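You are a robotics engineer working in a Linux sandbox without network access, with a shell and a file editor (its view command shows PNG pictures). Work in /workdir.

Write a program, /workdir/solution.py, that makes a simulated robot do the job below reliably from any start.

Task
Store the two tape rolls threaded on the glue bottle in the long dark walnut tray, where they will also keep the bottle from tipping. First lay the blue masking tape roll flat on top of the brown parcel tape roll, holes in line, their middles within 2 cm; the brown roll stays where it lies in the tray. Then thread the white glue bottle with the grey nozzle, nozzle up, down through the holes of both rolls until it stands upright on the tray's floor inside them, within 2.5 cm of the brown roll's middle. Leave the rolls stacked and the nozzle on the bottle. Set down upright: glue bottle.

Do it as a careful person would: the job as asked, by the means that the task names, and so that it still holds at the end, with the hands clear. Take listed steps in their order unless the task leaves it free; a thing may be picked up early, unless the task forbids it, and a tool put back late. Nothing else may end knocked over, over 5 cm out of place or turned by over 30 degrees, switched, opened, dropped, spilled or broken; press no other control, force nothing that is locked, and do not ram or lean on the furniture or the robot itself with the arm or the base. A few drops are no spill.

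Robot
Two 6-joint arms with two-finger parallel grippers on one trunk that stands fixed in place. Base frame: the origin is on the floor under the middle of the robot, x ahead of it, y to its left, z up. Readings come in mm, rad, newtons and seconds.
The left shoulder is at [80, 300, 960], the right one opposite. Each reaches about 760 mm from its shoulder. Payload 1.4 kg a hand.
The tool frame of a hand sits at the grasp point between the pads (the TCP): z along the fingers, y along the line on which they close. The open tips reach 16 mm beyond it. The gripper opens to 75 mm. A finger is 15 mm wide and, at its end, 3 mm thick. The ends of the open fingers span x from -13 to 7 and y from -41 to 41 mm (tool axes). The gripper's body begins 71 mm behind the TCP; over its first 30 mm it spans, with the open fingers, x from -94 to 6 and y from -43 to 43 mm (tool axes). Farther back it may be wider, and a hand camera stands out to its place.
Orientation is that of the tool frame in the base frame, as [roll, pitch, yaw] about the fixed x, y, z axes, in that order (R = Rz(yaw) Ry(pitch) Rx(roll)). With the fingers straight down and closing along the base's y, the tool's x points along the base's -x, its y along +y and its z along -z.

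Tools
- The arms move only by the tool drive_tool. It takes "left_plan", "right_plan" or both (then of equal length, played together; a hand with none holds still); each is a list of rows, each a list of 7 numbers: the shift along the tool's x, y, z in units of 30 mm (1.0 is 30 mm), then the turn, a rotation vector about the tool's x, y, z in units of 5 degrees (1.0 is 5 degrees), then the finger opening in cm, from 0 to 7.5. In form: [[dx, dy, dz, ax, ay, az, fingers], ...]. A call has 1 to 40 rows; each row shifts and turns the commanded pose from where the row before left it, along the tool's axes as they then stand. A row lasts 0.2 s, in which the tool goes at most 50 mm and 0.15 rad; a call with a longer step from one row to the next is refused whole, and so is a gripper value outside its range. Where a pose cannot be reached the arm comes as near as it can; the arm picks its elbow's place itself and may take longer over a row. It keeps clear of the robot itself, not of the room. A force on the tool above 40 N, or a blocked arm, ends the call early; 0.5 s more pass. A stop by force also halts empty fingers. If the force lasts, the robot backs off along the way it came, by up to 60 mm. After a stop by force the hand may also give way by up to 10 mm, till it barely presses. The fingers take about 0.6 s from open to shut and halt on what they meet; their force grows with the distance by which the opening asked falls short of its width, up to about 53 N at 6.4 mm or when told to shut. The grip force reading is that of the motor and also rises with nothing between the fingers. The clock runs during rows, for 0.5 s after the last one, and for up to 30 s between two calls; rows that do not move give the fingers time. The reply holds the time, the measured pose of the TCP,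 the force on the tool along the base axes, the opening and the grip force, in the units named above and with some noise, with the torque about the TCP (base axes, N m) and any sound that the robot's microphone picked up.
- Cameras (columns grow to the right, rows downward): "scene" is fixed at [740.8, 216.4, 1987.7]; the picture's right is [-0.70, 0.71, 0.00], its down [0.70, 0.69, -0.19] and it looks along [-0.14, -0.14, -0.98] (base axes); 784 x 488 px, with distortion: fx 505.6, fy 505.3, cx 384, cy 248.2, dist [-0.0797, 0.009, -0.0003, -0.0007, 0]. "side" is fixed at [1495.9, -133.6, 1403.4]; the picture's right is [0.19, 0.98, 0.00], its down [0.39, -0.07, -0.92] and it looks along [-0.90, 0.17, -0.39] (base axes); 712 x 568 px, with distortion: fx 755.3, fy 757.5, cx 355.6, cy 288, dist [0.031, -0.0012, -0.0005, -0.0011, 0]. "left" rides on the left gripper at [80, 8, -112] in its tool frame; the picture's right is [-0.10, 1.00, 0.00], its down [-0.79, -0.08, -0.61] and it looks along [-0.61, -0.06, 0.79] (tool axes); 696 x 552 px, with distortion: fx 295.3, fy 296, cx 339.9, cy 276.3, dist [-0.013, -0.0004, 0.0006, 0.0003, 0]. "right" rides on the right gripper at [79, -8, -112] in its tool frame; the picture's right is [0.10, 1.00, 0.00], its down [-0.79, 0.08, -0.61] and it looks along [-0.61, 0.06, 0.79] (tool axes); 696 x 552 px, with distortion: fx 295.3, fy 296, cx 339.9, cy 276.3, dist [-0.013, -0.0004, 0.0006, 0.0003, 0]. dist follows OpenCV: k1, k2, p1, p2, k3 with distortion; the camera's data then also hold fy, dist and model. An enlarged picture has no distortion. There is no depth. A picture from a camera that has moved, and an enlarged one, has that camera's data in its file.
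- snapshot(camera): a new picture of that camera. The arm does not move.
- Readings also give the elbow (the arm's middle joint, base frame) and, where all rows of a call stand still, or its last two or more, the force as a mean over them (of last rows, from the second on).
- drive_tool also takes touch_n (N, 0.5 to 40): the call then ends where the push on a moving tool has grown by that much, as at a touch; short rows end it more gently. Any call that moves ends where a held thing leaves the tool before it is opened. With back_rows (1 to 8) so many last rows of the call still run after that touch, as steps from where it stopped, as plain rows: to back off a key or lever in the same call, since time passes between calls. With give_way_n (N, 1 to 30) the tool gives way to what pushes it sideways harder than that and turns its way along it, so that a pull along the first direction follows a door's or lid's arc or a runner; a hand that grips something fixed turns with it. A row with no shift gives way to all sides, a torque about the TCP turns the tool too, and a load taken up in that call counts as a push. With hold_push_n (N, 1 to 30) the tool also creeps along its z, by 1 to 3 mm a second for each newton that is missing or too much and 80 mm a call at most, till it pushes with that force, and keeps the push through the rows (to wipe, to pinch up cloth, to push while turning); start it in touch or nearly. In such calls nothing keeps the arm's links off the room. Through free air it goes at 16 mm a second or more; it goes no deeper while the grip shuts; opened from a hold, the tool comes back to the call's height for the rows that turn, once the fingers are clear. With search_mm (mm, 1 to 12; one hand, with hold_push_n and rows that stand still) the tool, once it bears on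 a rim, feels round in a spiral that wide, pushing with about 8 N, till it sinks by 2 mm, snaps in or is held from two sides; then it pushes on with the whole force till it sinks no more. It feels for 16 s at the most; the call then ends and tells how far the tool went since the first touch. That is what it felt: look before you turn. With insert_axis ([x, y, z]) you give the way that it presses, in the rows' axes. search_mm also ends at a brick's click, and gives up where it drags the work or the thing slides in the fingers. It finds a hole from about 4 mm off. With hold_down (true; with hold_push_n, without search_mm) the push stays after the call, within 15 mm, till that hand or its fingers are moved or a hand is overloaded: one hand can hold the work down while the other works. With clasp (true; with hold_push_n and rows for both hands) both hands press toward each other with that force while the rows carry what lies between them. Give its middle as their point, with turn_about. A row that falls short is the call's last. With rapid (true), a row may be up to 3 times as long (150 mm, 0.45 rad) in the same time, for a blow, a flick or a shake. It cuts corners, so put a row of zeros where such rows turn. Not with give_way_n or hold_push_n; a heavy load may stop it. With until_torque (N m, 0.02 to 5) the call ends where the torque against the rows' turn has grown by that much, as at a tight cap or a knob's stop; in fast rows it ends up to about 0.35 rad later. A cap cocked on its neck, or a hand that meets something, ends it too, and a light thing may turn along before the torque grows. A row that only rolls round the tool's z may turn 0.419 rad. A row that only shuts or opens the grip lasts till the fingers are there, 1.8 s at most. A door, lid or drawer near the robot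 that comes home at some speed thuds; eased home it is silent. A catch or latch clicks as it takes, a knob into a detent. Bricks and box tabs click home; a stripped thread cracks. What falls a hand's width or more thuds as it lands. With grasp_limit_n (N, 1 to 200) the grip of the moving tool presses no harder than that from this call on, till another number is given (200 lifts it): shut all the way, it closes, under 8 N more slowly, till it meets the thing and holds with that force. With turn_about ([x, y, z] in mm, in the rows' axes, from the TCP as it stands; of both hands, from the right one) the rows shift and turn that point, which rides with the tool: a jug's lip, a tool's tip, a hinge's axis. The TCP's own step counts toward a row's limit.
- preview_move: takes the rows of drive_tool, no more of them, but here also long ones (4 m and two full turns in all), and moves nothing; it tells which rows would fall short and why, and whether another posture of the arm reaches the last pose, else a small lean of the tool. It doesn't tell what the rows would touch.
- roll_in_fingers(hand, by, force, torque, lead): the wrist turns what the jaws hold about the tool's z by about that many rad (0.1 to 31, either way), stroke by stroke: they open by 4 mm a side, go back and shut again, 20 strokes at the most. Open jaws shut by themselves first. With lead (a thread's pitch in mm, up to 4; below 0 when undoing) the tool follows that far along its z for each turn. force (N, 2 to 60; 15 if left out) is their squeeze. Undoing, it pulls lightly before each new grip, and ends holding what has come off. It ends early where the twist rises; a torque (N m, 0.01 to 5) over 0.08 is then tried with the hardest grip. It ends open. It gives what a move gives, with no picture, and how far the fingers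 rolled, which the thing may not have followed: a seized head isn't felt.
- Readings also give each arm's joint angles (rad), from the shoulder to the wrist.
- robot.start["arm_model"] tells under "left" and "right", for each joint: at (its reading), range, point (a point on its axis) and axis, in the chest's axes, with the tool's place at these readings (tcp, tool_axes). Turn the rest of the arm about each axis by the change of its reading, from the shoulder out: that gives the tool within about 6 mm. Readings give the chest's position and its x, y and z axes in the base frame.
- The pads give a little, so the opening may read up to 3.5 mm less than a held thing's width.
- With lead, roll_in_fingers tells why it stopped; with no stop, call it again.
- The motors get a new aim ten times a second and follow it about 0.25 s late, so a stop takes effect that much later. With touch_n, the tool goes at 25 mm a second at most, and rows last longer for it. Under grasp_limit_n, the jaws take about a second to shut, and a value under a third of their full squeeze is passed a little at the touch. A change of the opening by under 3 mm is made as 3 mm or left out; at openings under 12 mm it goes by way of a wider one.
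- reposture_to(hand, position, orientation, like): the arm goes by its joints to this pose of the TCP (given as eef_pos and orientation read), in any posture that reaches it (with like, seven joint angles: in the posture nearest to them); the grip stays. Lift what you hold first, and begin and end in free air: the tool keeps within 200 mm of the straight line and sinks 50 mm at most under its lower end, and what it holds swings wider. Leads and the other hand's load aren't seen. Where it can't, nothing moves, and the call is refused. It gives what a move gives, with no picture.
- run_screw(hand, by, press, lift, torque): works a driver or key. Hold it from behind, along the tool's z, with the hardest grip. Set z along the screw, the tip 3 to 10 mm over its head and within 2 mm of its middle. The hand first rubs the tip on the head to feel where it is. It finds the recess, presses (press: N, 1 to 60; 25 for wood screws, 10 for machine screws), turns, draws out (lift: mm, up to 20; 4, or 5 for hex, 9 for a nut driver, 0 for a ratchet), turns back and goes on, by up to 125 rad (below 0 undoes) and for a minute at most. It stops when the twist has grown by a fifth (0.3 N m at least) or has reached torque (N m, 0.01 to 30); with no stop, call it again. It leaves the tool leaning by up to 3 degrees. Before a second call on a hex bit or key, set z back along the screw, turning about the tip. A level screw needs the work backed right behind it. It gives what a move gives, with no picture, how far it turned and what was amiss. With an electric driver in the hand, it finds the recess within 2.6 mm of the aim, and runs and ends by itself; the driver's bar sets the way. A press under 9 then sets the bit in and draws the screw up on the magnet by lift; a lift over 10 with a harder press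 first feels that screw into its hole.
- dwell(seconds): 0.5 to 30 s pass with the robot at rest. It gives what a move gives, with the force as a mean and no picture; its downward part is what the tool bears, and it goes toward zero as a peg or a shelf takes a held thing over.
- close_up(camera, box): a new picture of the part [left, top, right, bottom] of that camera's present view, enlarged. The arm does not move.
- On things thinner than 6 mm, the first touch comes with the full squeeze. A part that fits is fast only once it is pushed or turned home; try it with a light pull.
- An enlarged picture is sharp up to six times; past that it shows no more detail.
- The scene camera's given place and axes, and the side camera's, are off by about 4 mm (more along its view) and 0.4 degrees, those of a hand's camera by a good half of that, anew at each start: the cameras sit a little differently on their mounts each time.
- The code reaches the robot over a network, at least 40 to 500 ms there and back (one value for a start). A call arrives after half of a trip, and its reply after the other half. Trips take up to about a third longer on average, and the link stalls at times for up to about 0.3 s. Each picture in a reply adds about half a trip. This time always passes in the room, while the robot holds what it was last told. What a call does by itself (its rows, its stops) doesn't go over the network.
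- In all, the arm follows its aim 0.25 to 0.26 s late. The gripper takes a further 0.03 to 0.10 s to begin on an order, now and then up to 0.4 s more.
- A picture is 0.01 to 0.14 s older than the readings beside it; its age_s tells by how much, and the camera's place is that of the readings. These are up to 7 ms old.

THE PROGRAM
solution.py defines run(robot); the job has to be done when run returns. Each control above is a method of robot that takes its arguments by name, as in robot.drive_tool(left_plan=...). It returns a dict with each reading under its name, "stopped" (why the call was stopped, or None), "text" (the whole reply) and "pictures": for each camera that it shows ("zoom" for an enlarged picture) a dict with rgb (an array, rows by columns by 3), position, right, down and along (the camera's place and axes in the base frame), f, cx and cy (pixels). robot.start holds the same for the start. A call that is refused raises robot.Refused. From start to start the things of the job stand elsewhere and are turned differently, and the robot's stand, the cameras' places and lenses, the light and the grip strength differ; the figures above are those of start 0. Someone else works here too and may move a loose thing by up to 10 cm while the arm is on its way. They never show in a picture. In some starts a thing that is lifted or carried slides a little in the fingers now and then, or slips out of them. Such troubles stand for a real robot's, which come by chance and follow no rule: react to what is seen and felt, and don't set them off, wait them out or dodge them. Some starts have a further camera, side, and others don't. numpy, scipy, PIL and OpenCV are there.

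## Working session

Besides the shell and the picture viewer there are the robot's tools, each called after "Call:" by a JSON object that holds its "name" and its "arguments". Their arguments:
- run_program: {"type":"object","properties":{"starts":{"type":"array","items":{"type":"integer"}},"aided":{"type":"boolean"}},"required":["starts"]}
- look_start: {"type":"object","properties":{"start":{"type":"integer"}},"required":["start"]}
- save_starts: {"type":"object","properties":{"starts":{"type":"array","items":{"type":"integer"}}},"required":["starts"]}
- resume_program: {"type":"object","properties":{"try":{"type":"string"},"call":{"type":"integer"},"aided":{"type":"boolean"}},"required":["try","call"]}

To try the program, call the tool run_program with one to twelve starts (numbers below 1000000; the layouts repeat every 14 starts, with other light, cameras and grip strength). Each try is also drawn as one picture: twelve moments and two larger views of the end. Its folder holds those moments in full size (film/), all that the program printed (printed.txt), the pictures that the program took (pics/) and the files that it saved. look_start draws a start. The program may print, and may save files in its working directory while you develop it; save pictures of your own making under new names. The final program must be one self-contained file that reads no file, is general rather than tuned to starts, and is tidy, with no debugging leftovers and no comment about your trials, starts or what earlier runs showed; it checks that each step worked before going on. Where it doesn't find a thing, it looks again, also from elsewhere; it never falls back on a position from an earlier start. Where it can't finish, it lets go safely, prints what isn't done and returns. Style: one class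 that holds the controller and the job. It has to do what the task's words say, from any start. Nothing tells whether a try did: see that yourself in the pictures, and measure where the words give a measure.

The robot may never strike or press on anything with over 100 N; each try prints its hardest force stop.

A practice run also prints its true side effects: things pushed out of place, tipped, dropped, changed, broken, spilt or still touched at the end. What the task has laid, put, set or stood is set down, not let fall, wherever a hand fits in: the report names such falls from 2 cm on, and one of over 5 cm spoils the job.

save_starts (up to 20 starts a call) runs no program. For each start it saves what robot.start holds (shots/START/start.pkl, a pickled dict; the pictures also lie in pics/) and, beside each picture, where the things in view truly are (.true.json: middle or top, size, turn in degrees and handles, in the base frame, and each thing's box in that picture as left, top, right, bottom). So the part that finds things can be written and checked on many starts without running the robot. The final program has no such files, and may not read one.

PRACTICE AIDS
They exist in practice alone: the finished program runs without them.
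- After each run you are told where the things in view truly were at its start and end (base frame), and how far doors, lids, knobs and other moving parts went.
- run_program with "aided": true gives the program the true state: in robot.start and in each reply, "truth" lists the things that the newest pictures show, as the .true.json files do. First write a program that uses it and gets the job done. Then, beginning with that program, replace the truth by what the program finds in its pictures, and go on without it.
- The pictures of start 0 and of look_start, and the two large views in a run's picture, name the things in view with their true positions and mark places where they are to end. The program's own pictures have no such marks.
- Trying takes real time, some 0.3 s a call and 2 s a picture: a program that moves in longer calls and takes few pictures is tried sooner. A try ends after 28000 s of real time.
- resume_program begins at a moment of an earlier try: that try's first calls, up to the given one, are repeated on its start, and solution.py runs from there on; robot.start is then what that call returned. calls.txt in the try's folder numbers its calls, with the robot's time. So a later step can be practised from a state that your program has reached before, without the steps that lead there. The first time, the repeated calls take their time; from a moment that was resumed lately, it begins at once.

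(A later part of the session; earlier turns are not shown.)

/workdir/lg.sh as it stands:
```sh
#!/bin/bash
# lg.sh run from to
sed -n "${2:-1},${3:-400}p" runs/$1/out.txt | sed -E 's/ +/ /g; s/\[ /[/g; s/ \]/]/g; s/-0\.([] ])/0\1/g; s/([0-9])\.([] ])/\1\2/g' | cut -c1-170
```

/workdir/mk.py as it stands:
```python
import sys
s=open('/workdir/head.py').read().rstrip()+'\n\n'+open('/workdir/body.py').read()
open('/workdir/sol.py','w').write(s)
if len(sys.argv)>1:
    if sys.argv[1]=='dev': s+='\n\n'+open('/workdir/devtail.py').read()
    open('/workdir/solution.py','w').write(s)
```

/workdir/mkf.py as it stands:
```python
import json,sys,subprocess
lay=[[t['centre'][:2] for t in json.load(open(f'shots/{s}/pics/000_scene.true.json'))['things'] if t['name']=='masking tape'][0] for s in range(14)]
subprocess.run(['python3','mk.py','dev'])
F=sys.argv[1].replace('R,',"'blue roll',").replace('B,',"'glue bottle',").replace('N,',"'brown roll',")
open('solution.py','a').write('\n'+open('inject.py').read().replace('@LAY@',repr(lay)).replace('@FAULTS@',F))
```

Call:
{"name": "run_program", "arguments": {"starts": [0,1,2,3,4,5,6,8], "aided": true}}

```text
start 0: the program ran to its end; ended at 148 s after 120 calls; force stops 0; side effects: none; picture: runs/015_start0/film.png
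truly, at the start (base frame, mm): masking tape middle [540.0, 316.0, 872.0], turned 53.0 degrees; parcel tape roll middle [658.0, 82.0, 890.0], turned 0.0 degrees; glue bottle middle [623.0, -67.0, 934.0], turned 106.0 degrees; walnut tray middle [758.0, 82.0, 909.0], turned 0.0 degrees; thin lath middle [564.0, -372.0, 866.0], turned 5.0 degrees; fibreboard offcut middle [561.0, -250.0, 884.0], turned 66.0 degrees; short plank middle [602.0, -188.0, 871.0], turned 0.0 degrees; spruce slat middle [602.0, -420.0, 865.0], turned 13.0 degrees; stained rail middle [652.0, -328.0, 871.0], turned 0.0 degrees; inner runner rail middle [645.0, -370.0, 892.0], slid to 0.0 (shut 0.0, open 140.0); drawer runner middle [646.0, -370.0, 891.0], turned -21.0 degrees; tapered strip middle [608.0, -480.0, 869.0], turned 6.0 degrees; glue nozzle cap middle [623.0, -67.0, 1016.0], turned 106.0 degrees; clipped box side middle [763.0, -528.0, 902.0], turned -3.0 degrees
truly, at the end (base frame, mm): masking tape middle [657.0, 82.0, 926.0], turned 39.0 degrees; parcel tape roll middle [658.0, 82.0, 890.0], turned 0.0 degrees; glue bottle middle [660.0, 82.0, 940.0], turned 133.0 degrees; walnut tray middle [758.0, 82.0, 908.0], turned 0.0 degrees; thin lath middle [564.0, -372.0, 866.0], turned 5.0 degrees; fibreboard offcut middle [561.0, -250.0, 884.0], turned 66.0 degrees; short plank middle [602.0, -188.0, 871.0], turned 0.0 degrees; spruce slat middle [602.0, -420.0, 865.0], turned 13.0 degrees; stained rail middle [652.0, -328.0, 871.0], turned 0.0 degrees; inner runner rail middle [645.0, -370.0, 892.0], slid to 0.0 (shut 0.0, open 140.0); drawer runner middle [646.0, -370.0, 891.0], turned -21.0 degrees; tapered strip middle [608.0, -480.0, 869.0], turned 6.0 degrees; squat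 block middle [735.0, -400.0, 873.0], turned 90.0 degrees; glue nozzle cap middle [660.0, 82.0, 1022.0], turned 133.0 degrees; pine block middle [810.0, -423.0, 883.0], turned 0.0 degrees; clipped box side middle [763.0, -528.0, 902.0], turned -3.0 degrees
truly, parts that move: inner runner rail slides from 0 (shut) to 140 (open) mm: 0 at the start, 0 to 0 on the way, 0 at the end
Fault ('drop', 'blue roll', 'carry', 1, 0.45)
Injected at [604. 249. 976.]
Backing out: the blue roll has slipped.
Done: standing the glue bottle inside both rolls. cpu 39

start 1: the program ran to its end; ended at 159 s after 124 calls; force stops 0; side effects: none; picture: runs/015_start1/film.png
truly, at the start (base frame, mm): masking tape middle [556.0, 258.0, 872.0], turned 83.0 degrees; parcel tape roll middle [658.0, 32.0, 890.0], turned 0.0 degrees; glue bottle middle [642.0, -124.0, 934.0], turned 17.0 degrees; walnut tray middle [758.0, 32.0, 909.0], turned 0.0 degrees; fibreboard offcut middle [561.0, -300.0, 884.0], turned 66.0 degrees; thin lath middle [564.0, -422.0, 866.0], turned 5.0 degrees; short plank middle [602.0, -238.0, 871.0], turned 0.0 degrees; spruce slat middle [602.0, -470.0, 865.0], turned 13.0 degrees; stained rail middle [652.0, -378.0, 871.0], turned 0.0 degrees; inner runner rail middle [645.0, -420.0, 892.0], slid to 0.0 (shut 0.0, open 140.0); drawer runner middle [646.0, -420.0, 891.0], turned -21.0 degrees; glue nozzle cap middle [642.0, -124.0, 1016.0], turned 17.0 degrees; tapered strip middle [608.0, -530.0, 869.0], turned 6.0 degrees; squat block middle [735.0, -450.0, 873.0], turned 90.0 degrees; pine block middle [810.0, -473.0, 883.0], turned 0.0 degrees
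truly, at the end (base frame, mm): masking tape middle [662.0, 33.0, 926.0], turned -83.0 degrees; parcel tape roll middle [658.0, 32.0, 890.0], turned 0.0 degrees; glue bottle middle [665.0, 33.0, 940.0], turned 56.0 degrees; walnut tray middle [758.0, 31.0, 908.0], turned 0.0 degrees; fibreboard offcut middle [561.0, -300.0, 884.0], turned 66.0 degrees; thin lath middle [564.0, -422.0, 866.0], turned 5.0 degrees; short plank middle [602.0, -238.0, 871.0], turned 0.0 degrees; spruce slat middle [602.0, -470.0, 865.0], turned 13.0 degrees; stained rail middle [652.0, -378.0, 871.0], turned 0.0 degrees; inner runner rail middle [645.0, -420.0, 892.0], slid to 0.0 (shut 0.0, open 140.0); drawer runner middle [646.0, -420.0, 891.0], turned -21.0 degrees; tapered strip middle [608.0, -530.0, 869.0], turned 6.0 degrees; glue nozzle cap middle [665.0, 33.0, 1022.0], turned 56.0 degrees
truly, parts that move: inner runner rail slides from 0 (shut) to 140 (open) mm: 0 at the start, 0 to 0 on the way, 0 at the end
Fault ('drop', 'blue roll', 'carry', 1, 0.55)
Backing out: stopped in row 9 (left hand): the held thing left the tool; the commanded pos
Done: standing the glue bottle inside both rolls. cpu 43

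start 2: the program ran to its end; ended at 191 s after 116 calls; force stops 0; side effects: none; picture: runs/015_start2/film.png
truly, at the start (base frame, mm): masking tape middle [605.0, 236.0, 872.0], turned 158.0 degrees; parcel tape roll middle [658.0, 32.0, 890.0], turned 0.0 degrees; glue bottle middle [619.0, -113.0, 934.0], turned -167.0 degrees; walnut tray middle [758.0, 32.0, 909.0], turned 0.0 degrees; fibreboard offcut middle [561.0, -300.0, 884.0], turned 66.0 degrees; thin lath middle [564.0, -422.0, 866.0], turned 5.0 degrees; short plank middle [602.0, -238.0, 871.0], turned 0.0 degrees; spruce slat middle [602.0, -470.0, 865.0], turned 13.0 degrees; stained rail middle [652.0, -378.0, 871.0], turned 0.0 degrees; inner runner rail middle [645.0, -420.0, 892.0], slid to 0.0 (shut 0.0, open 140.0); drawer runner middle [646.0, -420.0, 891.0], turned -21.0 degrees; glue nozzle cap middle [619.0, -113.0, 1016.0], turned -167.0 degrees; tapered strip middle [608.0, -530.0, 869.0], turned 6.0 degrees; squat block middle [735.0, -450.0, 873.0], turned 90.0 degrees; pine block middle [810.0, -473.0, 883.0], turned 0.0 degrees
truly, at the end (base frame, mm): masking tape middle [659.0, 34.0, 926.0], turned 118.0 degrees; parcel tape roll middle [658.0, 32.0, 890.0], turned 0.0 degrees; glue bottle middle [658.0, 32.0, 940.0], turned -164.0 degrees; walnut tray middle [758.0, 32.0, 908.0], turned 0.0 degrees; fibreboard offcut middle [561.0, -300.0, 884.0], turned 66.0 degrees; thin lath middle [564.0, -422.0, 866.0], turned 5.0 degrees; short plank middle [602.0, -238.0, 871.0], turned 0.0 degrees; spruce slat middle [602.0, -470.0, 865.0], turned 13.0 degrees; stained rail middle [652.0, -378.0, 871.0], turned 0.0 degrees; inner runner rail middle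 [645.0, -420.0, 892.0], slid to 0.0 (shut 0.0, open 140.0); drawer runner middle [646.0, -420.0, 891.0], turned -21.0 degrees; tapered strip middle [608.0, -530.0, 869.0], turned 6.0 degrees; glue nozzle cap middle [658.0, 32.0, 1022.0], turned -164.0 degrees
truly, parts that move: inner runner rail slides from 0 (shut) to 140 (open) mm: 0 at the start, 0 to 0 on the way, 0 at the end
Fault ('drop', 'blue roll', 'carry', 1, 0.65)
Injected at [652. 123. 973.]
Backing out: the blue roll has slipped.
Done: standing the glue bottle inside both rolls. cpu 40

start 3: the program ran to its end; ended at 164 s after 121 calls; force stops 0; side effects: none; picture: runs/015_start3/film.png
truly, at the start (base frame, mm): masking tape middle [536.0, 264.0, 872.0], turned -53.0 degrees; parcel tape roll middle [658.0, 32.0, 890.0], turned 0.0 degrees; glue bottle middle [678.0, -131.0, 934.0], turned -98.0 degrees; walnut tray middle [758.0, 32.0, 909.0], turned 0.0 degrees; fibreboard offcut middle [561.0, -300.0, 884.0], turned 66.0 degrees; thin lath middle [564.0, -422.0, 866.0], turned 5.0 degrees; short plank middle [602.0, -238.0, 871.0], turned 0.0 degrees; spruce slat middle [602.0, -470.0, 865.0], turned 13.0 degrees; stained rail middle [652.0, -378.0, 871.0], turned 0.0 degrees; inner runner rail middle [645.0, -420.0, 892.0], slid to 0.0 (shut 0.0, open 140.0); drawer runner middle [646.0, -420.0, 891.0], turned -21.0 degrees; tapered strip middle [608.0, -530.0, 869.0], turned 6.0 degrees; glue nozzle cap middle [678.0, -131.0, 1016.0], turned -98.0 degrees; squat block middle [735.0, -450.0, 873.0], turned 90.0 degrees; pine block middle [810.0, -473.0, 883.0], turned 0.0 degrees
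truly, at the end (base frame, mm): masking tape middle [660.0, 35.0, 926.0], turned -119.0 degrees; parcel tape roll middle [658.0, 32.0, 890.0], turned 0.0 degrees; glue bottle middle [661.0, 33.0, 940.0], turned -61.0 degrees; walnut tray middle [758.0, 32.0, 908.0], turned 0.0 degrees; fibreboard offcut middle [561.0, -300.0, 884.0], turned 66.0 degrees; thin lath middle [564.0, -422.0, 866.0], turned 5.0 degrees; short plank middle [602.0, -238.0, 871.0], turned 0.0 degrees; spruce slat middle [602.0, -470.0, 865.0], turned 13.0 degrees; stained rail middle [652.0, -378.0, 871.0], turned 0.0 degrees; inner runner rail middle [645.0, -420.0, 892.0], slid to 0.0 (shut 0.0, open 140.0); drawer runner middle [646.0, -420.0, 891.0], turned -21.0 degrees; tapered strip middle [608.0, -530.0, 869.0], turned 6.0 degrees; glue nozzle cap middle [661.0, 33.0, 1022.0], turned -61.0 degrees
truly, parts that move: inner runner rail slides from 0 (shut) to 140 (open) mm: 0 at the start, 0 to 0 on the way, 0 at the end
Fault ('drop', 'blue roll', 'carry', 1, 0.75)
Injected at [645.  84. 979.]
Backing out: the blue roll has slipped.
Done: standing the glue bottle inside both rolls. cpu 39

start 4: the program ran to its end; ended at 148 s after 120 calls; force stops 0; side effects: none; picture: runs/015_start4/film.png
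truly, at the start (base frame, mm): masking tape middle [578.0, 301.0, 872.0], turned -107.0 degrees; parcel tape roll middle [658.0, 82.0, 890.0], turned 0.0 degrees; glue bottle middle [616.0, -72.0, 934.0], turned -136.0 degrees; walnut tray middle [758.0, 82.0, 909.0], turned 0.0 degrees; thin lath middle [564.0, -372.0, 866.0], turned 5.0 degrees; fibreboard offcut middle [561.0, -250.0, 884.0], turned 66.0 degrees; short plank middle [602.0, -188.0, 871.0], turned 0.0 degrees; spruce slat middle [602.0, -420.0, 865.0], turned 13.0 degrees; stained rail middle [652.0, -328.0, 871.0], turned 0.0 degrees; inner runner rail middle [645.0, -370.0, 892.0], slid to 0.0 (shut 0.0, open 140.0); drawer runner middle [646.0, -370.0, 891.0], turned -21.0 degrees; tapered strip middle [608.0, -480.0, 869.0], turned 6.0 degrees; glue nozzle cap middle [616.0, -72.0, 1016.0], turned -136.0 degrees; clipped box side middle [763.0, -528.0, 902.0], turned -3.0 degrees
truly, at the end (base frame, mm): masking tape middle [657.0, 84.0, 926.0], turned -147.0 degrees; parcel tape roll middle [658.0, 82.0, 890.0], turned 0.0 degrees; glue bottle middle [665.0, 87.0, 940.0], turned 179.0 degrees; walnut tray middle [758.0, 82.0, 908.0], turned 0.0 degrees; thin lath middle [564.0, -372.0, 866.0], turned 5.0 degrees; fibreboard offcut middle [561.0, -250.0, 884.0], turned 66.0 degrees; short plank middle [602.0, -188.0, 871.0], turned 0.0 degrees; spruce slat middle [602.0, -420.0, 865.0], turned 13.0 degrees; stained rail middle [652.0, -328.0, 871.0], turned 0.0 degrees; inner runner rail middle [645.0, -370.0, 892.0], slid to 0.0 (shut 0.0, open 140.0); drawer runner middle [646.0, -370.0, 891.0], turned -21.0 degrees; tapered strip middle [608.0, -480.0, 869.0], turned 6.0 degrees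; squat block middle [735.0, -400.0, 873.0], turned 90.0 degrees; glue nozzle cap middle [665.0, 87.0, 1022.0], turned 179.0 degrees; clipped box side middle [763.0, -528.0, 902.0], turned -3.0 degrees
truly, parts that move: inner runner rail slides from 0 (shut) to 140 (open) mm: 0 at the start, 0 to 0 on the way, 0 at the end
Fault ('drop', 'blue roll', 'carry', 1, 0.85)
Injected at [658. 121. 977.]
Backing out: the blue roll has slipped.
Done: standing the glue bottle inside both rolls. cpu 39

start 5: the program ran to its end; ended at 172 s after 135 calls; force stops 0; side effects: none; picture: runs/015_start5/film.png
truly, at the start (base frame, mm): masking tape middle [504.0, 238.0, 872.0], turned -160.0 degrees; parcel tape roll middle [658.0, 32.0, 890.0], turned 0.0 degrees; glue bottle middle [664.0, -134.0, 934.0], turned -13.0 degrees; walnut tray middle [758.0, 32.0, 909.0], turned 0.0 degrees; fibreboard offcut middle [561.0, -300.0, 884.0], turned 66.0 degrees; thin lath middle [564.0, -422.0, 866.0], turned 5.0 degrees; short plank middle [602.0, -238.0, 871.0], turned 0.0 degrees; stained rail middle [652.0, -378.0, 871.0], turned 0.0 degrees; spruce slat middle [602.0, -470.0, 865.0], turned 13.0 degrees; inner runner rail middle [645.0, -420.0, 892.0], slid to 0.0 (shut 0.0, open 140.0); drawer runner middle [646.0, -420.0, 891.0], turned -21.0 degrees; tapered strip middle [608.0, -530.0, 869.0], turned 6.0 degrees; glue nozzle cap middle [664.0, -134.0, 1016.0], turned -13.0 degrees; squat block middle [735.0, -450.0, 873.0], turned 90.0 degrees; pine block middle [810.0, -473.0, 883.0], turned 0.0 degrees
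truly, at the end (base frame, mm): masking tape middle [658.0, 36.0, 926.0], turned 129.0 degrees; parcel tape roll middle [658.0, 32.0, 890.0], turned 0.0 degrees; glue bottle middle [660.0, 33.0, 940.0], turned 24.0 degrees; walnut tray middle [758.0, 32.0, 908.0], turned 0.0 degrees; fibreboard offcut middle [561.0, -300.0, 884.0], turned 66.0 degrees; thin lath middle [564.0, -422.0, 866.0], turned 5.0 degrees; short plank middle [602.0, -238.0, 871.0], turned 0.0 degrees; spruce slat middle [602.0, -470.0, 865.0], turned 13.0 degrees; stained rail middle [652.0, -378.0, 871.0], turned 0.0 degrees; inner runner rail middle [645.0, -420.0, 892.0], slid to 0.0 (shut 0.0, open 140.0); drawer runner middle [646.0, -420.0, 891.0], turned -21.0 degrees; tapered strip middle [608.0, -530.0, 869.0], turned 6.0 degrees; glue nozzle cap middle [660.0, 33.0, 1022.0], turned 24.0 degrees
truly, parts that move: inner runner rail slides from 0 (shut) to 140 (open) mm: 0 at the start, 0 to 0 on the way, 0 at the end
Fault ('raise', 'blue roll', 'set_down', 2, 0.5)
Injected at [656.  33. 943.]
Backing out: injected.
Done: standing the glue bottle inside both rolls. cpu 41

start 6: the program ran to its end; ended at 253 s after 147 calls; force stops 0; side effects: none; picture: runs/015_start6/film.png
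truly, at the start (base frame, mm): masking tape middle [574.0, 257.0, 872.0], turned 2.0 degrees; parcel tape roll middle [658.0, 32.0, 890.0], turned 0.0 degrees; glue bottle middle [699.0, -131.0, 934.0], turned 133.0 degrees; walnut tray middle [758.0, 32.0, 909.0], turned 0.0 degrees; fibreboard offcut middle [561.0, -300.0, 884.0], turned 66.0 degrees; thin lath middle [564.0, -422.0, 866.0], turned 5.0 degrees; short plank middle [602.0, -238.0, 871.0], turned 0.0 degrees; spruce slat middle [602.0, -470.0, 865.0], turned 13.0 degrees; stained rail middle [652.0, -378.0, 871.0], turned 0.0 degrees; inner runner rail middle [645.0, -420.0, 892.0], slid to 0.0 (shut 0.0, open 140.0); drawer runner middle [646.0, -420.0, 891.0], turned -21.0 degrees; tapered strip middle [608.0, -530.0, 869.0], turned 6.0 degrees; squat block middle [735.0, -450.0, 873.0], turned 90.0 degrees; glue nozzle cap middle [699.0, -131.0, 1016.0], turned 133.0 degrees; pine block middle [810.0, -473.0, 883.0], turned 0.0 degrees
truly, at the end (base frame, mm): masking tape middle [654.0, 33.0, 926.0], turned -67.0 degrees; parcel tape roll middle [658.0, 32.0, 890.0], turned 0.0 degrees; glue bottle middle [660.0, 31.0, 940.0], turned 165.0 degrees; walnut tray middle [758.0, 32.0, 908.0], turned 0.0 degrees; fibreboard offcut middle [561.0, -300.0, 884.0], turned 66.0 degrees; thin lath middle [564.0, -422.0, 866.0], turned 5.0 degrees; short plank middle [602.0, -238.0, 871.0], turned 0.0 degrees; spruce slat middle [602.0, -470.0, 865.0], turned 13.0 degrees; stained rail middle [652.0, -378.0, 871.0], turned 0.0 degrees; inner runner rail middle [645.0, -420.0, 892.0], slid to 0.0 (shut 0.0, open 140.0); drawer runner middle [646.0, -420.0, 891.0], turned -21.0 degrees; tapered strip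 middle [608.0, -530.0, 869.0], turned 6.0 degrees; glue nozzle cap middle [660.0, 31.0, 1022.0], turned 165.0 degrees
truly, parts that move: inner runner rail slides from 0 (shut) to 140 (open) mm: 0 at the start, 0 to 0 on the way, 0 at the end
Fault ('raise', 'glue bottle', 'set_down', 4, 0.5)
Injected at [654.  42. 896.]
Backing out: injected.
Done: standing the glue bottle inside both rolls. cpu 49

start 8: the program ran to its end; ended at 210 s after 131 calls; force stops 0; side effects: glue bottle was dropped, not set down; picture: runs/015_start8/film.png
truly, at the start (base frame, mm): masking tape middle [600.0, 306.0, 872.0], turned -5.0 degrees; parcel tape roll middle [658.0, 32.0, 890.0], turned 0.0 degrees; glue bottle middle [600.0, -134.0, 934.0], turned 5.0 degrees; walnut tray middle [758.0, 32.0, 909.0], turned 0.0 degrees; fibreboard offcut middle [561.0, -300.0, 884.0], turned 66.0 degrees; thin lath middle [564.0, -422.0, 866.0], turned 5.0 degrees; short plank middle [602.0, -238.0, 871.0], turned 0.0 degrees; spruce slat middle [602.0, -470.0, 865.0], turned 13.0 degrees; stained rail middle [652.0, -378.0, 871.0], turned 0.0 degrees; inner runner rail middle [645.0, -420.0, 892.0], slid to 0.0 (shut 0.0, open 140.0); drawer runner middle [646.0, -420.0, 891.0], turned -21.0 degrees; glue nozzle cap middle [600.0, -134.0, 1016.0], turned 5.0 degrees; tapered strip middle [608.0, -530.0, 869.0], turned 6.0 degrees; squat block middle [735.0, -450.0, 873.0], turned 90.0 degrees; pine block middle [810.0, -473.0, 883.0], turned 0.0 degrees
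truly, at the end (base frame, mm): masking tape middle [663.0, 40.0, 926.0], turned -70.0 degrees; parcel tape roll middle [659.0, 35.0, 890.0], turned -1.0 degrees; glue bottle middle [661.0, 38.0, 940.0], turned 48.0 degrees; walnut tray middle [758.0, 32.0, 908.0], turned 0.0 degrees; fibreboard offcut middle [561.0, -300.0, 884.0], turned 66.0 degrees; thin lath middle [564.0, -422.0, 866.0], turned 5.0 degrees; short plank middle [602.0, -238.0, 871.0], turned 0.0 degrees; spruce slat middle [602.0, -470.0, 865.0], turned 13.0 degrees; stained rail middle [652.0, -378.0, 871.0], turned 0.0 degrees; inner runner rail middle [645.0, -420.0, 892.0], slid to 0.0 (shut 0.0, open 140.0); drawer runner middle [646.0, -420.0, 891.0], turned -21.0 degrees; tapered strip middle [608.0, -530.0, 869.0], turned 6.0 degrees; glue nozzle cap middle [661.0, 38.0, 1022.0], turned 48.0 degrees; squat block middle [735.0, -450.0, 873.0], turned 90.0 degrees
truly, parts that move: inner runner rail slides from 0 (shut) to 140 (open) mm: 0 at the start, 0 to 0 on the way, 0 at the end
Fault ('drop', 'glue bottle', 'set_down', 2, 0.9)
Injected at [655.  33. 960.]
Backing out: the glue bottle has slipped.
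Done: standing the glue bottle inside both rolls. cpu 46
```

```bash
cd /workdir && ./lg.sh 015_start8 1 900 | sed -n '/Injected/,$p' | grep -v -E "^ fit[0-9]+ (left|right)|^(retrace|regain|withdraw| via)" | cut -c1-140 | head -70; echo; ./lg.sh 015_start1 | sed -n '/^carry/,/^pick/p' | head -32 | cut -c1-150
```

```text
Injected at [655 33 960]
Backing out: the glue bottle has slipped.
empty_hand c77 t122 []
 grasp False gap 0.0 tilt 73 r 5 h 105 clear 101 vs truth [-7.5 -3.2 103.9] lean 9/0
release c78 t122 []
 c79 fingers 73.0 -> 73.1 force 0.1
 c80 t127 move right [643.1 15.4 1082.1] h60 tilt82 calls 1 off [0.8 0.5 -4.6] rot [0 0.1 0] F [15.4 6.1 3.1] gap 73.1
 c81 t129 move right [598.9 -62 1102.5] h60 tilt81 calls 1 off [1.4 -1.7 -2] rot [0.1 0.3 -0.2] F [9.2 2 3.5] gap 73.1
park c81 t129 []
 c82 t134 move right [340.1 -300.3 950] h-0 tilt15 calls 1 off [-0.6 1.9 -0.3] rot [0.2 -0.2 0.1] F [4.5 0 2.1] gap 73.1
survey c82 t134 []
find c82 t134 ['blue roll']
 fit075 scene blue roll score 0.94 tw [3.8 7.7 0] [0 0 0] at [657.6 41.1 914] vs truth [-5.4 1.1 0.5] tilt 0.0/0
find c83 t134 ['glue bottle']
 fit076 scene glue bottle score 0.79 tw [-5.7 -3.6 0] [0 0 0] at [656.5 33.8 866] vs truth [-5.5 1.8 0] tilt 0.0/0
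 fit077 scene glue bottle score 0.80 tw [-3.6 -3.1 -6] [0.2 -0.1 0] at [654.2 33.8 875] vs truth [-7.9 1.5 9] tilt 0.2/0
pick c84 t134 ['glue bottle']
 plan left tilt 55 tcp [0 0 100] heading -24.0
 c85 t142 move left [510.4 98.9 1026] h-24 tilt55 calls 1 off [-0.5 -0.7 -1.1] rot [0.2 0.4 0] F [-5.9 2.7 -1.4] gap 68.4
has_moved c85 t142 ['glue bottle']
 fit078 scene glue bottle score 0.80 tw [0 0 0] [0 0 0] at [656.5 33.8 866] vs truth [-5.5 1.8 0] tilt 0.0/0
 learn True hand error [-1.3 2.8 -7.4] [1.3 1.3 1.2]
 plan left tilt 55 tcp [0 0 100] heading -24.0
 c89 t147 move left [510.1 98.8 1026] h-24 tilt55 calls 1 off [1.6 -0.5 2.6] rot [-0.2 -0.2 0.3] F [4.3 -2 1.2] gap 68.4
 learn True hand error [-1.7 1.5 -7.6] [1.2 1.4 1.1]
 c91 t150 move left [592.3 62.3 1001] h-24 tilt55 calls 1 off [-1.1 0.3 0.3] rot [0.1 -0.1 -0.2] F [-9.4 4.3 -2.4] gap 68.4
 learn True hand error [-2.3 -0.4 -8.3] [1 1.4 1.3]
 c95 t155 move left [656.4 34.2 986] h-24 tilt58 calls 3 off [0.9 -0.9 3.2] rot [0 -0.3 0.1] F [-7.2 4 -2.5] gap 68.4
 learn True hand error [-3 -1.5 -8.6] [0.9 1.4 1.4]
 c98 t158 move left [656.5 34.3 966] h-24 tilt55 calls 2 off [0.5 -0.9 -3.4] rot [0.1 0.2 -0.2] F [8.9 -3.5 1.1] gap 68.4
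 learn True hand error [-3.8 -2 -9.5] [1 1.5 1.3]
 c100 t160 move left [656.5 34.3 966] h-24 tilt55 calls 1 off [-0.9 0.5 -5.1] rot [0.3 0.6 0] F [-4.1 0.8 -2.3] gap 68.4
 c101 fingers 0 -> 53.3 force 59.2
 grasp True gap 53.3 tilt 55 r 2 h 95 clear -0 vs truth [-5.9 2 0.1] lean 1/0
 c103 t166 move left [655.2 34.9 996.6] h-24 tilt57 calls 1 off [0.6 -0.9 6.8] rot [-0.2 -0.6 0] F [14.2 -6 1.9] gap 53.3
 grasp True gap 53.3 tilt 55 r 2 h 96 clear 40 vs truth [-6.3 0.8 1.6] lean 3/3
deliver c104 t166 []
 heading -20.0 [655.4 37.5 866]
has_moved c104 t166 ['blue roll']
 fit102 scene blue roll score 0.80 tw [-0.4 0.5 0] [0 0 0] at [657.2 41.6 914] vs truth [-5.8 1.6 0.5] tilt 0.0/0
carry c105 t166 []
 c108 t173 move left [640.5 41.2 1073.8] h-20 tilt64 calls 2 off [-0.2 0.3 -0.8] rot [0.1 0.1 0] F [-6.8 3.4 -7.1] gap 53.3
line_up c108 t173 []
 grasp True gap 53.3 tilt 54 r 2 h 95 clear 109 vs truth [-6.7 -0.3 0] lean 10/9
 fit111 scene glue bottle score 0.00 tw [0 0 0] [0 0 0] at [656 37.5 979.1] vs truth [-6.7 -0.3 0] tilt 9.7/9
 fit112 scene glue bottle score 0.00 tw [0 0 0] [0 0 0] at [656 37.5 979.1] vs truth [-6.7 -0.3 0] tilt 9.7/9
 learn False hand error [-2.9 -2.1 -9.9] [0.7 1.5 1.3]
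 heading -22.0 [655.4 37.5 866]
set_down c110 t173 []
 c112 t178 move left [640.8 41.8 1073.3] h-22 tilt63 calls 2 off [0.9 -0.2 -0.7] rot [-0.1 -0.2 0] F [-4.1 1.8 -3.6] gap 53.3
 c116 t182 move left [645.4 39.9 1047.6] h-22 tilt60 calls 4 off [0.9 -0.5 -3.3] rot [0 -0.1 0.1] F [8 -3.7 1.2] gap 53.3
 grasp True gap 53.3 tilt 54 r 2 h 95 clear 80 vs truth [-5.9 2.2 1] lean 6/6
 c120 t188 move left [645.4 39.7 1047.7] h-22 tilt60 calls 3 off [0.8 -1 2] rot [-0.2 -0.4 0] F [10.3 -4.8 1.6] gap 53.3
 c121 t190 move left [652.8 36.8 1006.9] h-22 tilt55 calls 1 off [0.4 0.1 1.1] rot [-0.3 0 -0.1] F [-11.1 5 -6.1] gap 53.3
 c123 t193 move left [654.7 36 975.4] h-22 tilt54 calls 2 off [-0.3 0.8 1.2] rot [0 0.3 0] F [-10.4 4.5 -6.7] gap 53.3
 c124 t196 move left [654.7 36 956.4] h-22 tilt54 calls 1 off [-0.4 -0.3 4.3] rot [-0.1 -0.2 0.1] F [7 -2.7 3.9] gap 53.3
release c124 t196 []
 c125 t198 move left [654.3 35.6 960.6] h-22 tilt54 calls 1 off [-0.3 1.5 0.3] rot [0.1 0.3 0.1] F [2.9 -1 0.5] gap 53.3
 c126 fingers 73.0 -> 73.1 force 0.2
 c127 t203 move left [640.8 41.8 1073.3] h-22 tilt63 calls 1 off [-1.2 0.3 -5.5] rot [0.4 1.2 0.1] F [11.7 -4.7 4.3] gap 73.1
 c128 t205 move left [556.1 75.8 1092.8] h-22 tilt62 calls 1 off [-0.7 0 -2.8] rot [0.3 0.5 0.2] F [7.6 -3.1 4.6] gap 73.1
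park c128 t205 []
 c129 t209 move left [340.1 299.7 950] h-0 tilt15 calls 1 off [-1.8 -1.8 1.5] rot [0 0 0.1] F [6 -0.5 1.7] gap 73.1
survey c129 t209 []
find c129 t209 ['blue roll']
 fit121 scene blue roll score 0.95 tw [-0.1 0.1 0] [0 0 0] at [657.5 41.2 914] vs truth [-5.5 1.2 0.5] tilt 0.0/0
find c130 t209 ['glue bottle']
 fit122 scene glue bottle score 0.80 tw [-0.1 2.3 0] [0 0 0] at [655.2 39.4 866] vs truth [-5.8 1.4 0] tilt 0.0/0
Done: laying the blue roll on the brown one.
Done: standing the glue bottle inside both rolls.

carry c29 t31 []
 !! 31 drive_tool stopped in row 9 (left hand): the held thing left the tool; the commanded pose is now the measured one []
 move failed left [602 116.5 995.4] at [599.6 130.8 1006.6]
Backing out: stopped in row 9 (left hand): the held thing left the tool; the commanded pose is now the measured one.
withdraw c31 t36 []
empty_hand c31 t36 []
 fit018 left blue roll score 0.10 tw [-0.1 0.4 0.3] [0.5 -0.2 0.2] at [625.6 168 985.1] vs truth [-3.1 -78.3 125.6] tilt 4.6/0
 fit019 left blue roll score 0.26 tw [-3.1 -6.6 -16.5] [7.1 30.3 -9.9] at [632.6 154.9 970.2] vs truth [5.3 -89.1 110.3] tilt 14.3/0
 fit020 left blue roll score 0.29 tw [7.9 -13.3 -12.8] [-1.1 15 -17.6] at [638.9 150.9 970.6] vs truth [11.5 -93 110.7] tilt 14.7/0
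 fit021 left blue roll score 0.11 tw [-2.5 -0.5 -6.4] [11 25.2 -8.8] at [623.4 166.9 975.4] vs truth [0 -82 114.9] tilt 23.3/0
 fit022 left blue roll score 0.42 tw [19.6 -15.5 6.4] [-6.2 -0.7 -21.7] at [640.2 155.2 988.2] vs truth [13.9 -92.1 128.6] tilt 7.8/0
 fit023 left blue roll score 0.14 tw [18 -8 -2.4] [-8.2 -19.2 -9.6] at [633.4 165.8 980.9] vs truth [5.8 -82.5 121.3] tilt 6.0/0
 grasp False gap 0.0 tilt 48 r 46 h 21 clear 120 vs truth [-3 -78.7 125.2] lean 5/0
release c32 t36 []
 c33 fingers 38.0 -> 38.0 force 0.0
retrace c33 t38 []
 c34 t40 move left [582.6 141.4 1031.5] h-32 tilt53 calls 1 off [-0.1 -3.4 3.3] rot [0 -0.2 0] F [9 -4.3 2.3] gap 38.0
regain c34 t40 []
park c35 t40 []
 via [[582.0, 137.0, 1033.0], [461.0, 219.0, 992.0]]
 c36 t44 move left [340 299.8 950] h-0 tilt15 calls 1 off [-1.8 0.7 0.2] rot [-0.2 0.1 -0.2] F [4.6 -1.4 1.6] gap 38.0
survey c36 t44 []
find c36 t44 ['blue roll']
 fit024 scene blue roll score 0.05 tw [-5.1 -2.5 0] [0 0 0] at [620.6 165.1 860] vs truth [-7.4 -81.9 0.5] tilt 0.0/0
 fit025 scene blue roll score 0.28 tw [11.4 32.4 51.1] [-3.3 0.5 0] at [635.8 194.6 926.1] vs truth [7.9 -51.7 66.6] tilt 3.3/0
 fit026 scene blue roll score 0.23 tw [-2.8 35.5 30.8] [-26.9 -3.6 0] at [613.7 190.5 927.3] vs truth [-9 -51.4 65.4] tilt 36.0/0
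 fit027 scene blue roll score 0.30 tw [10.9 40.9 39.8] [9.6 6.9 0] at [630.3 190.7 936.4] vs truth [6.7 -52.9 75.6] tilt 26.1/0
 fit028 scene blue roll score 0.35 tw [13.8 44.5 46.3] [4.3 0.6 0] at [639.3 194.4 942.9] vs truth [8.4 -48.3 82.2] tilt 24.8/0
 fit029 scene blue roll score 0.31 tw [13 43.4 42.5] [4 -6.3 0] at [641.5 198.4 939] vs truth [6.3 -49.3 77.2] tilt 35.3/0
 fit030 scene blue roll score 0.24 tw [-8.5 36.3 27.6] [-28.4 6 0] at [617 196.5 924.2] vs truth [-12.7 -49.8 64.5] tilt 8.7/0
 fit031 scene blue roll score 0.28 tw [0.7 33.9 29.1] [-23.3 -10.4 0] at [620.2 194.1 925.6] vs truth [-6.9 -53.2 66.1] tilt 4.3/0
 fit032 scene blue roll score 0.95 tw [1 0.1 0] [0 0 0] at [633.5 242.6 860] vs truth [5.5 -4.4 0.5] tilt 0.0/0
```

```bash
cd /workdir; python3 mkf.py "{0:('drop',B,'carry',1,0.35),1:('drop',B,'carry',1,0.2),2:('drop',B,'carry',1,0.45),3:('drop',B,'carry',1,0.65),5:('drop',B,'carry',1,0.95),6:('blind',B,('scene',)),8:('blind',R,('scene','side'))}"
```

```text
(no output)
```

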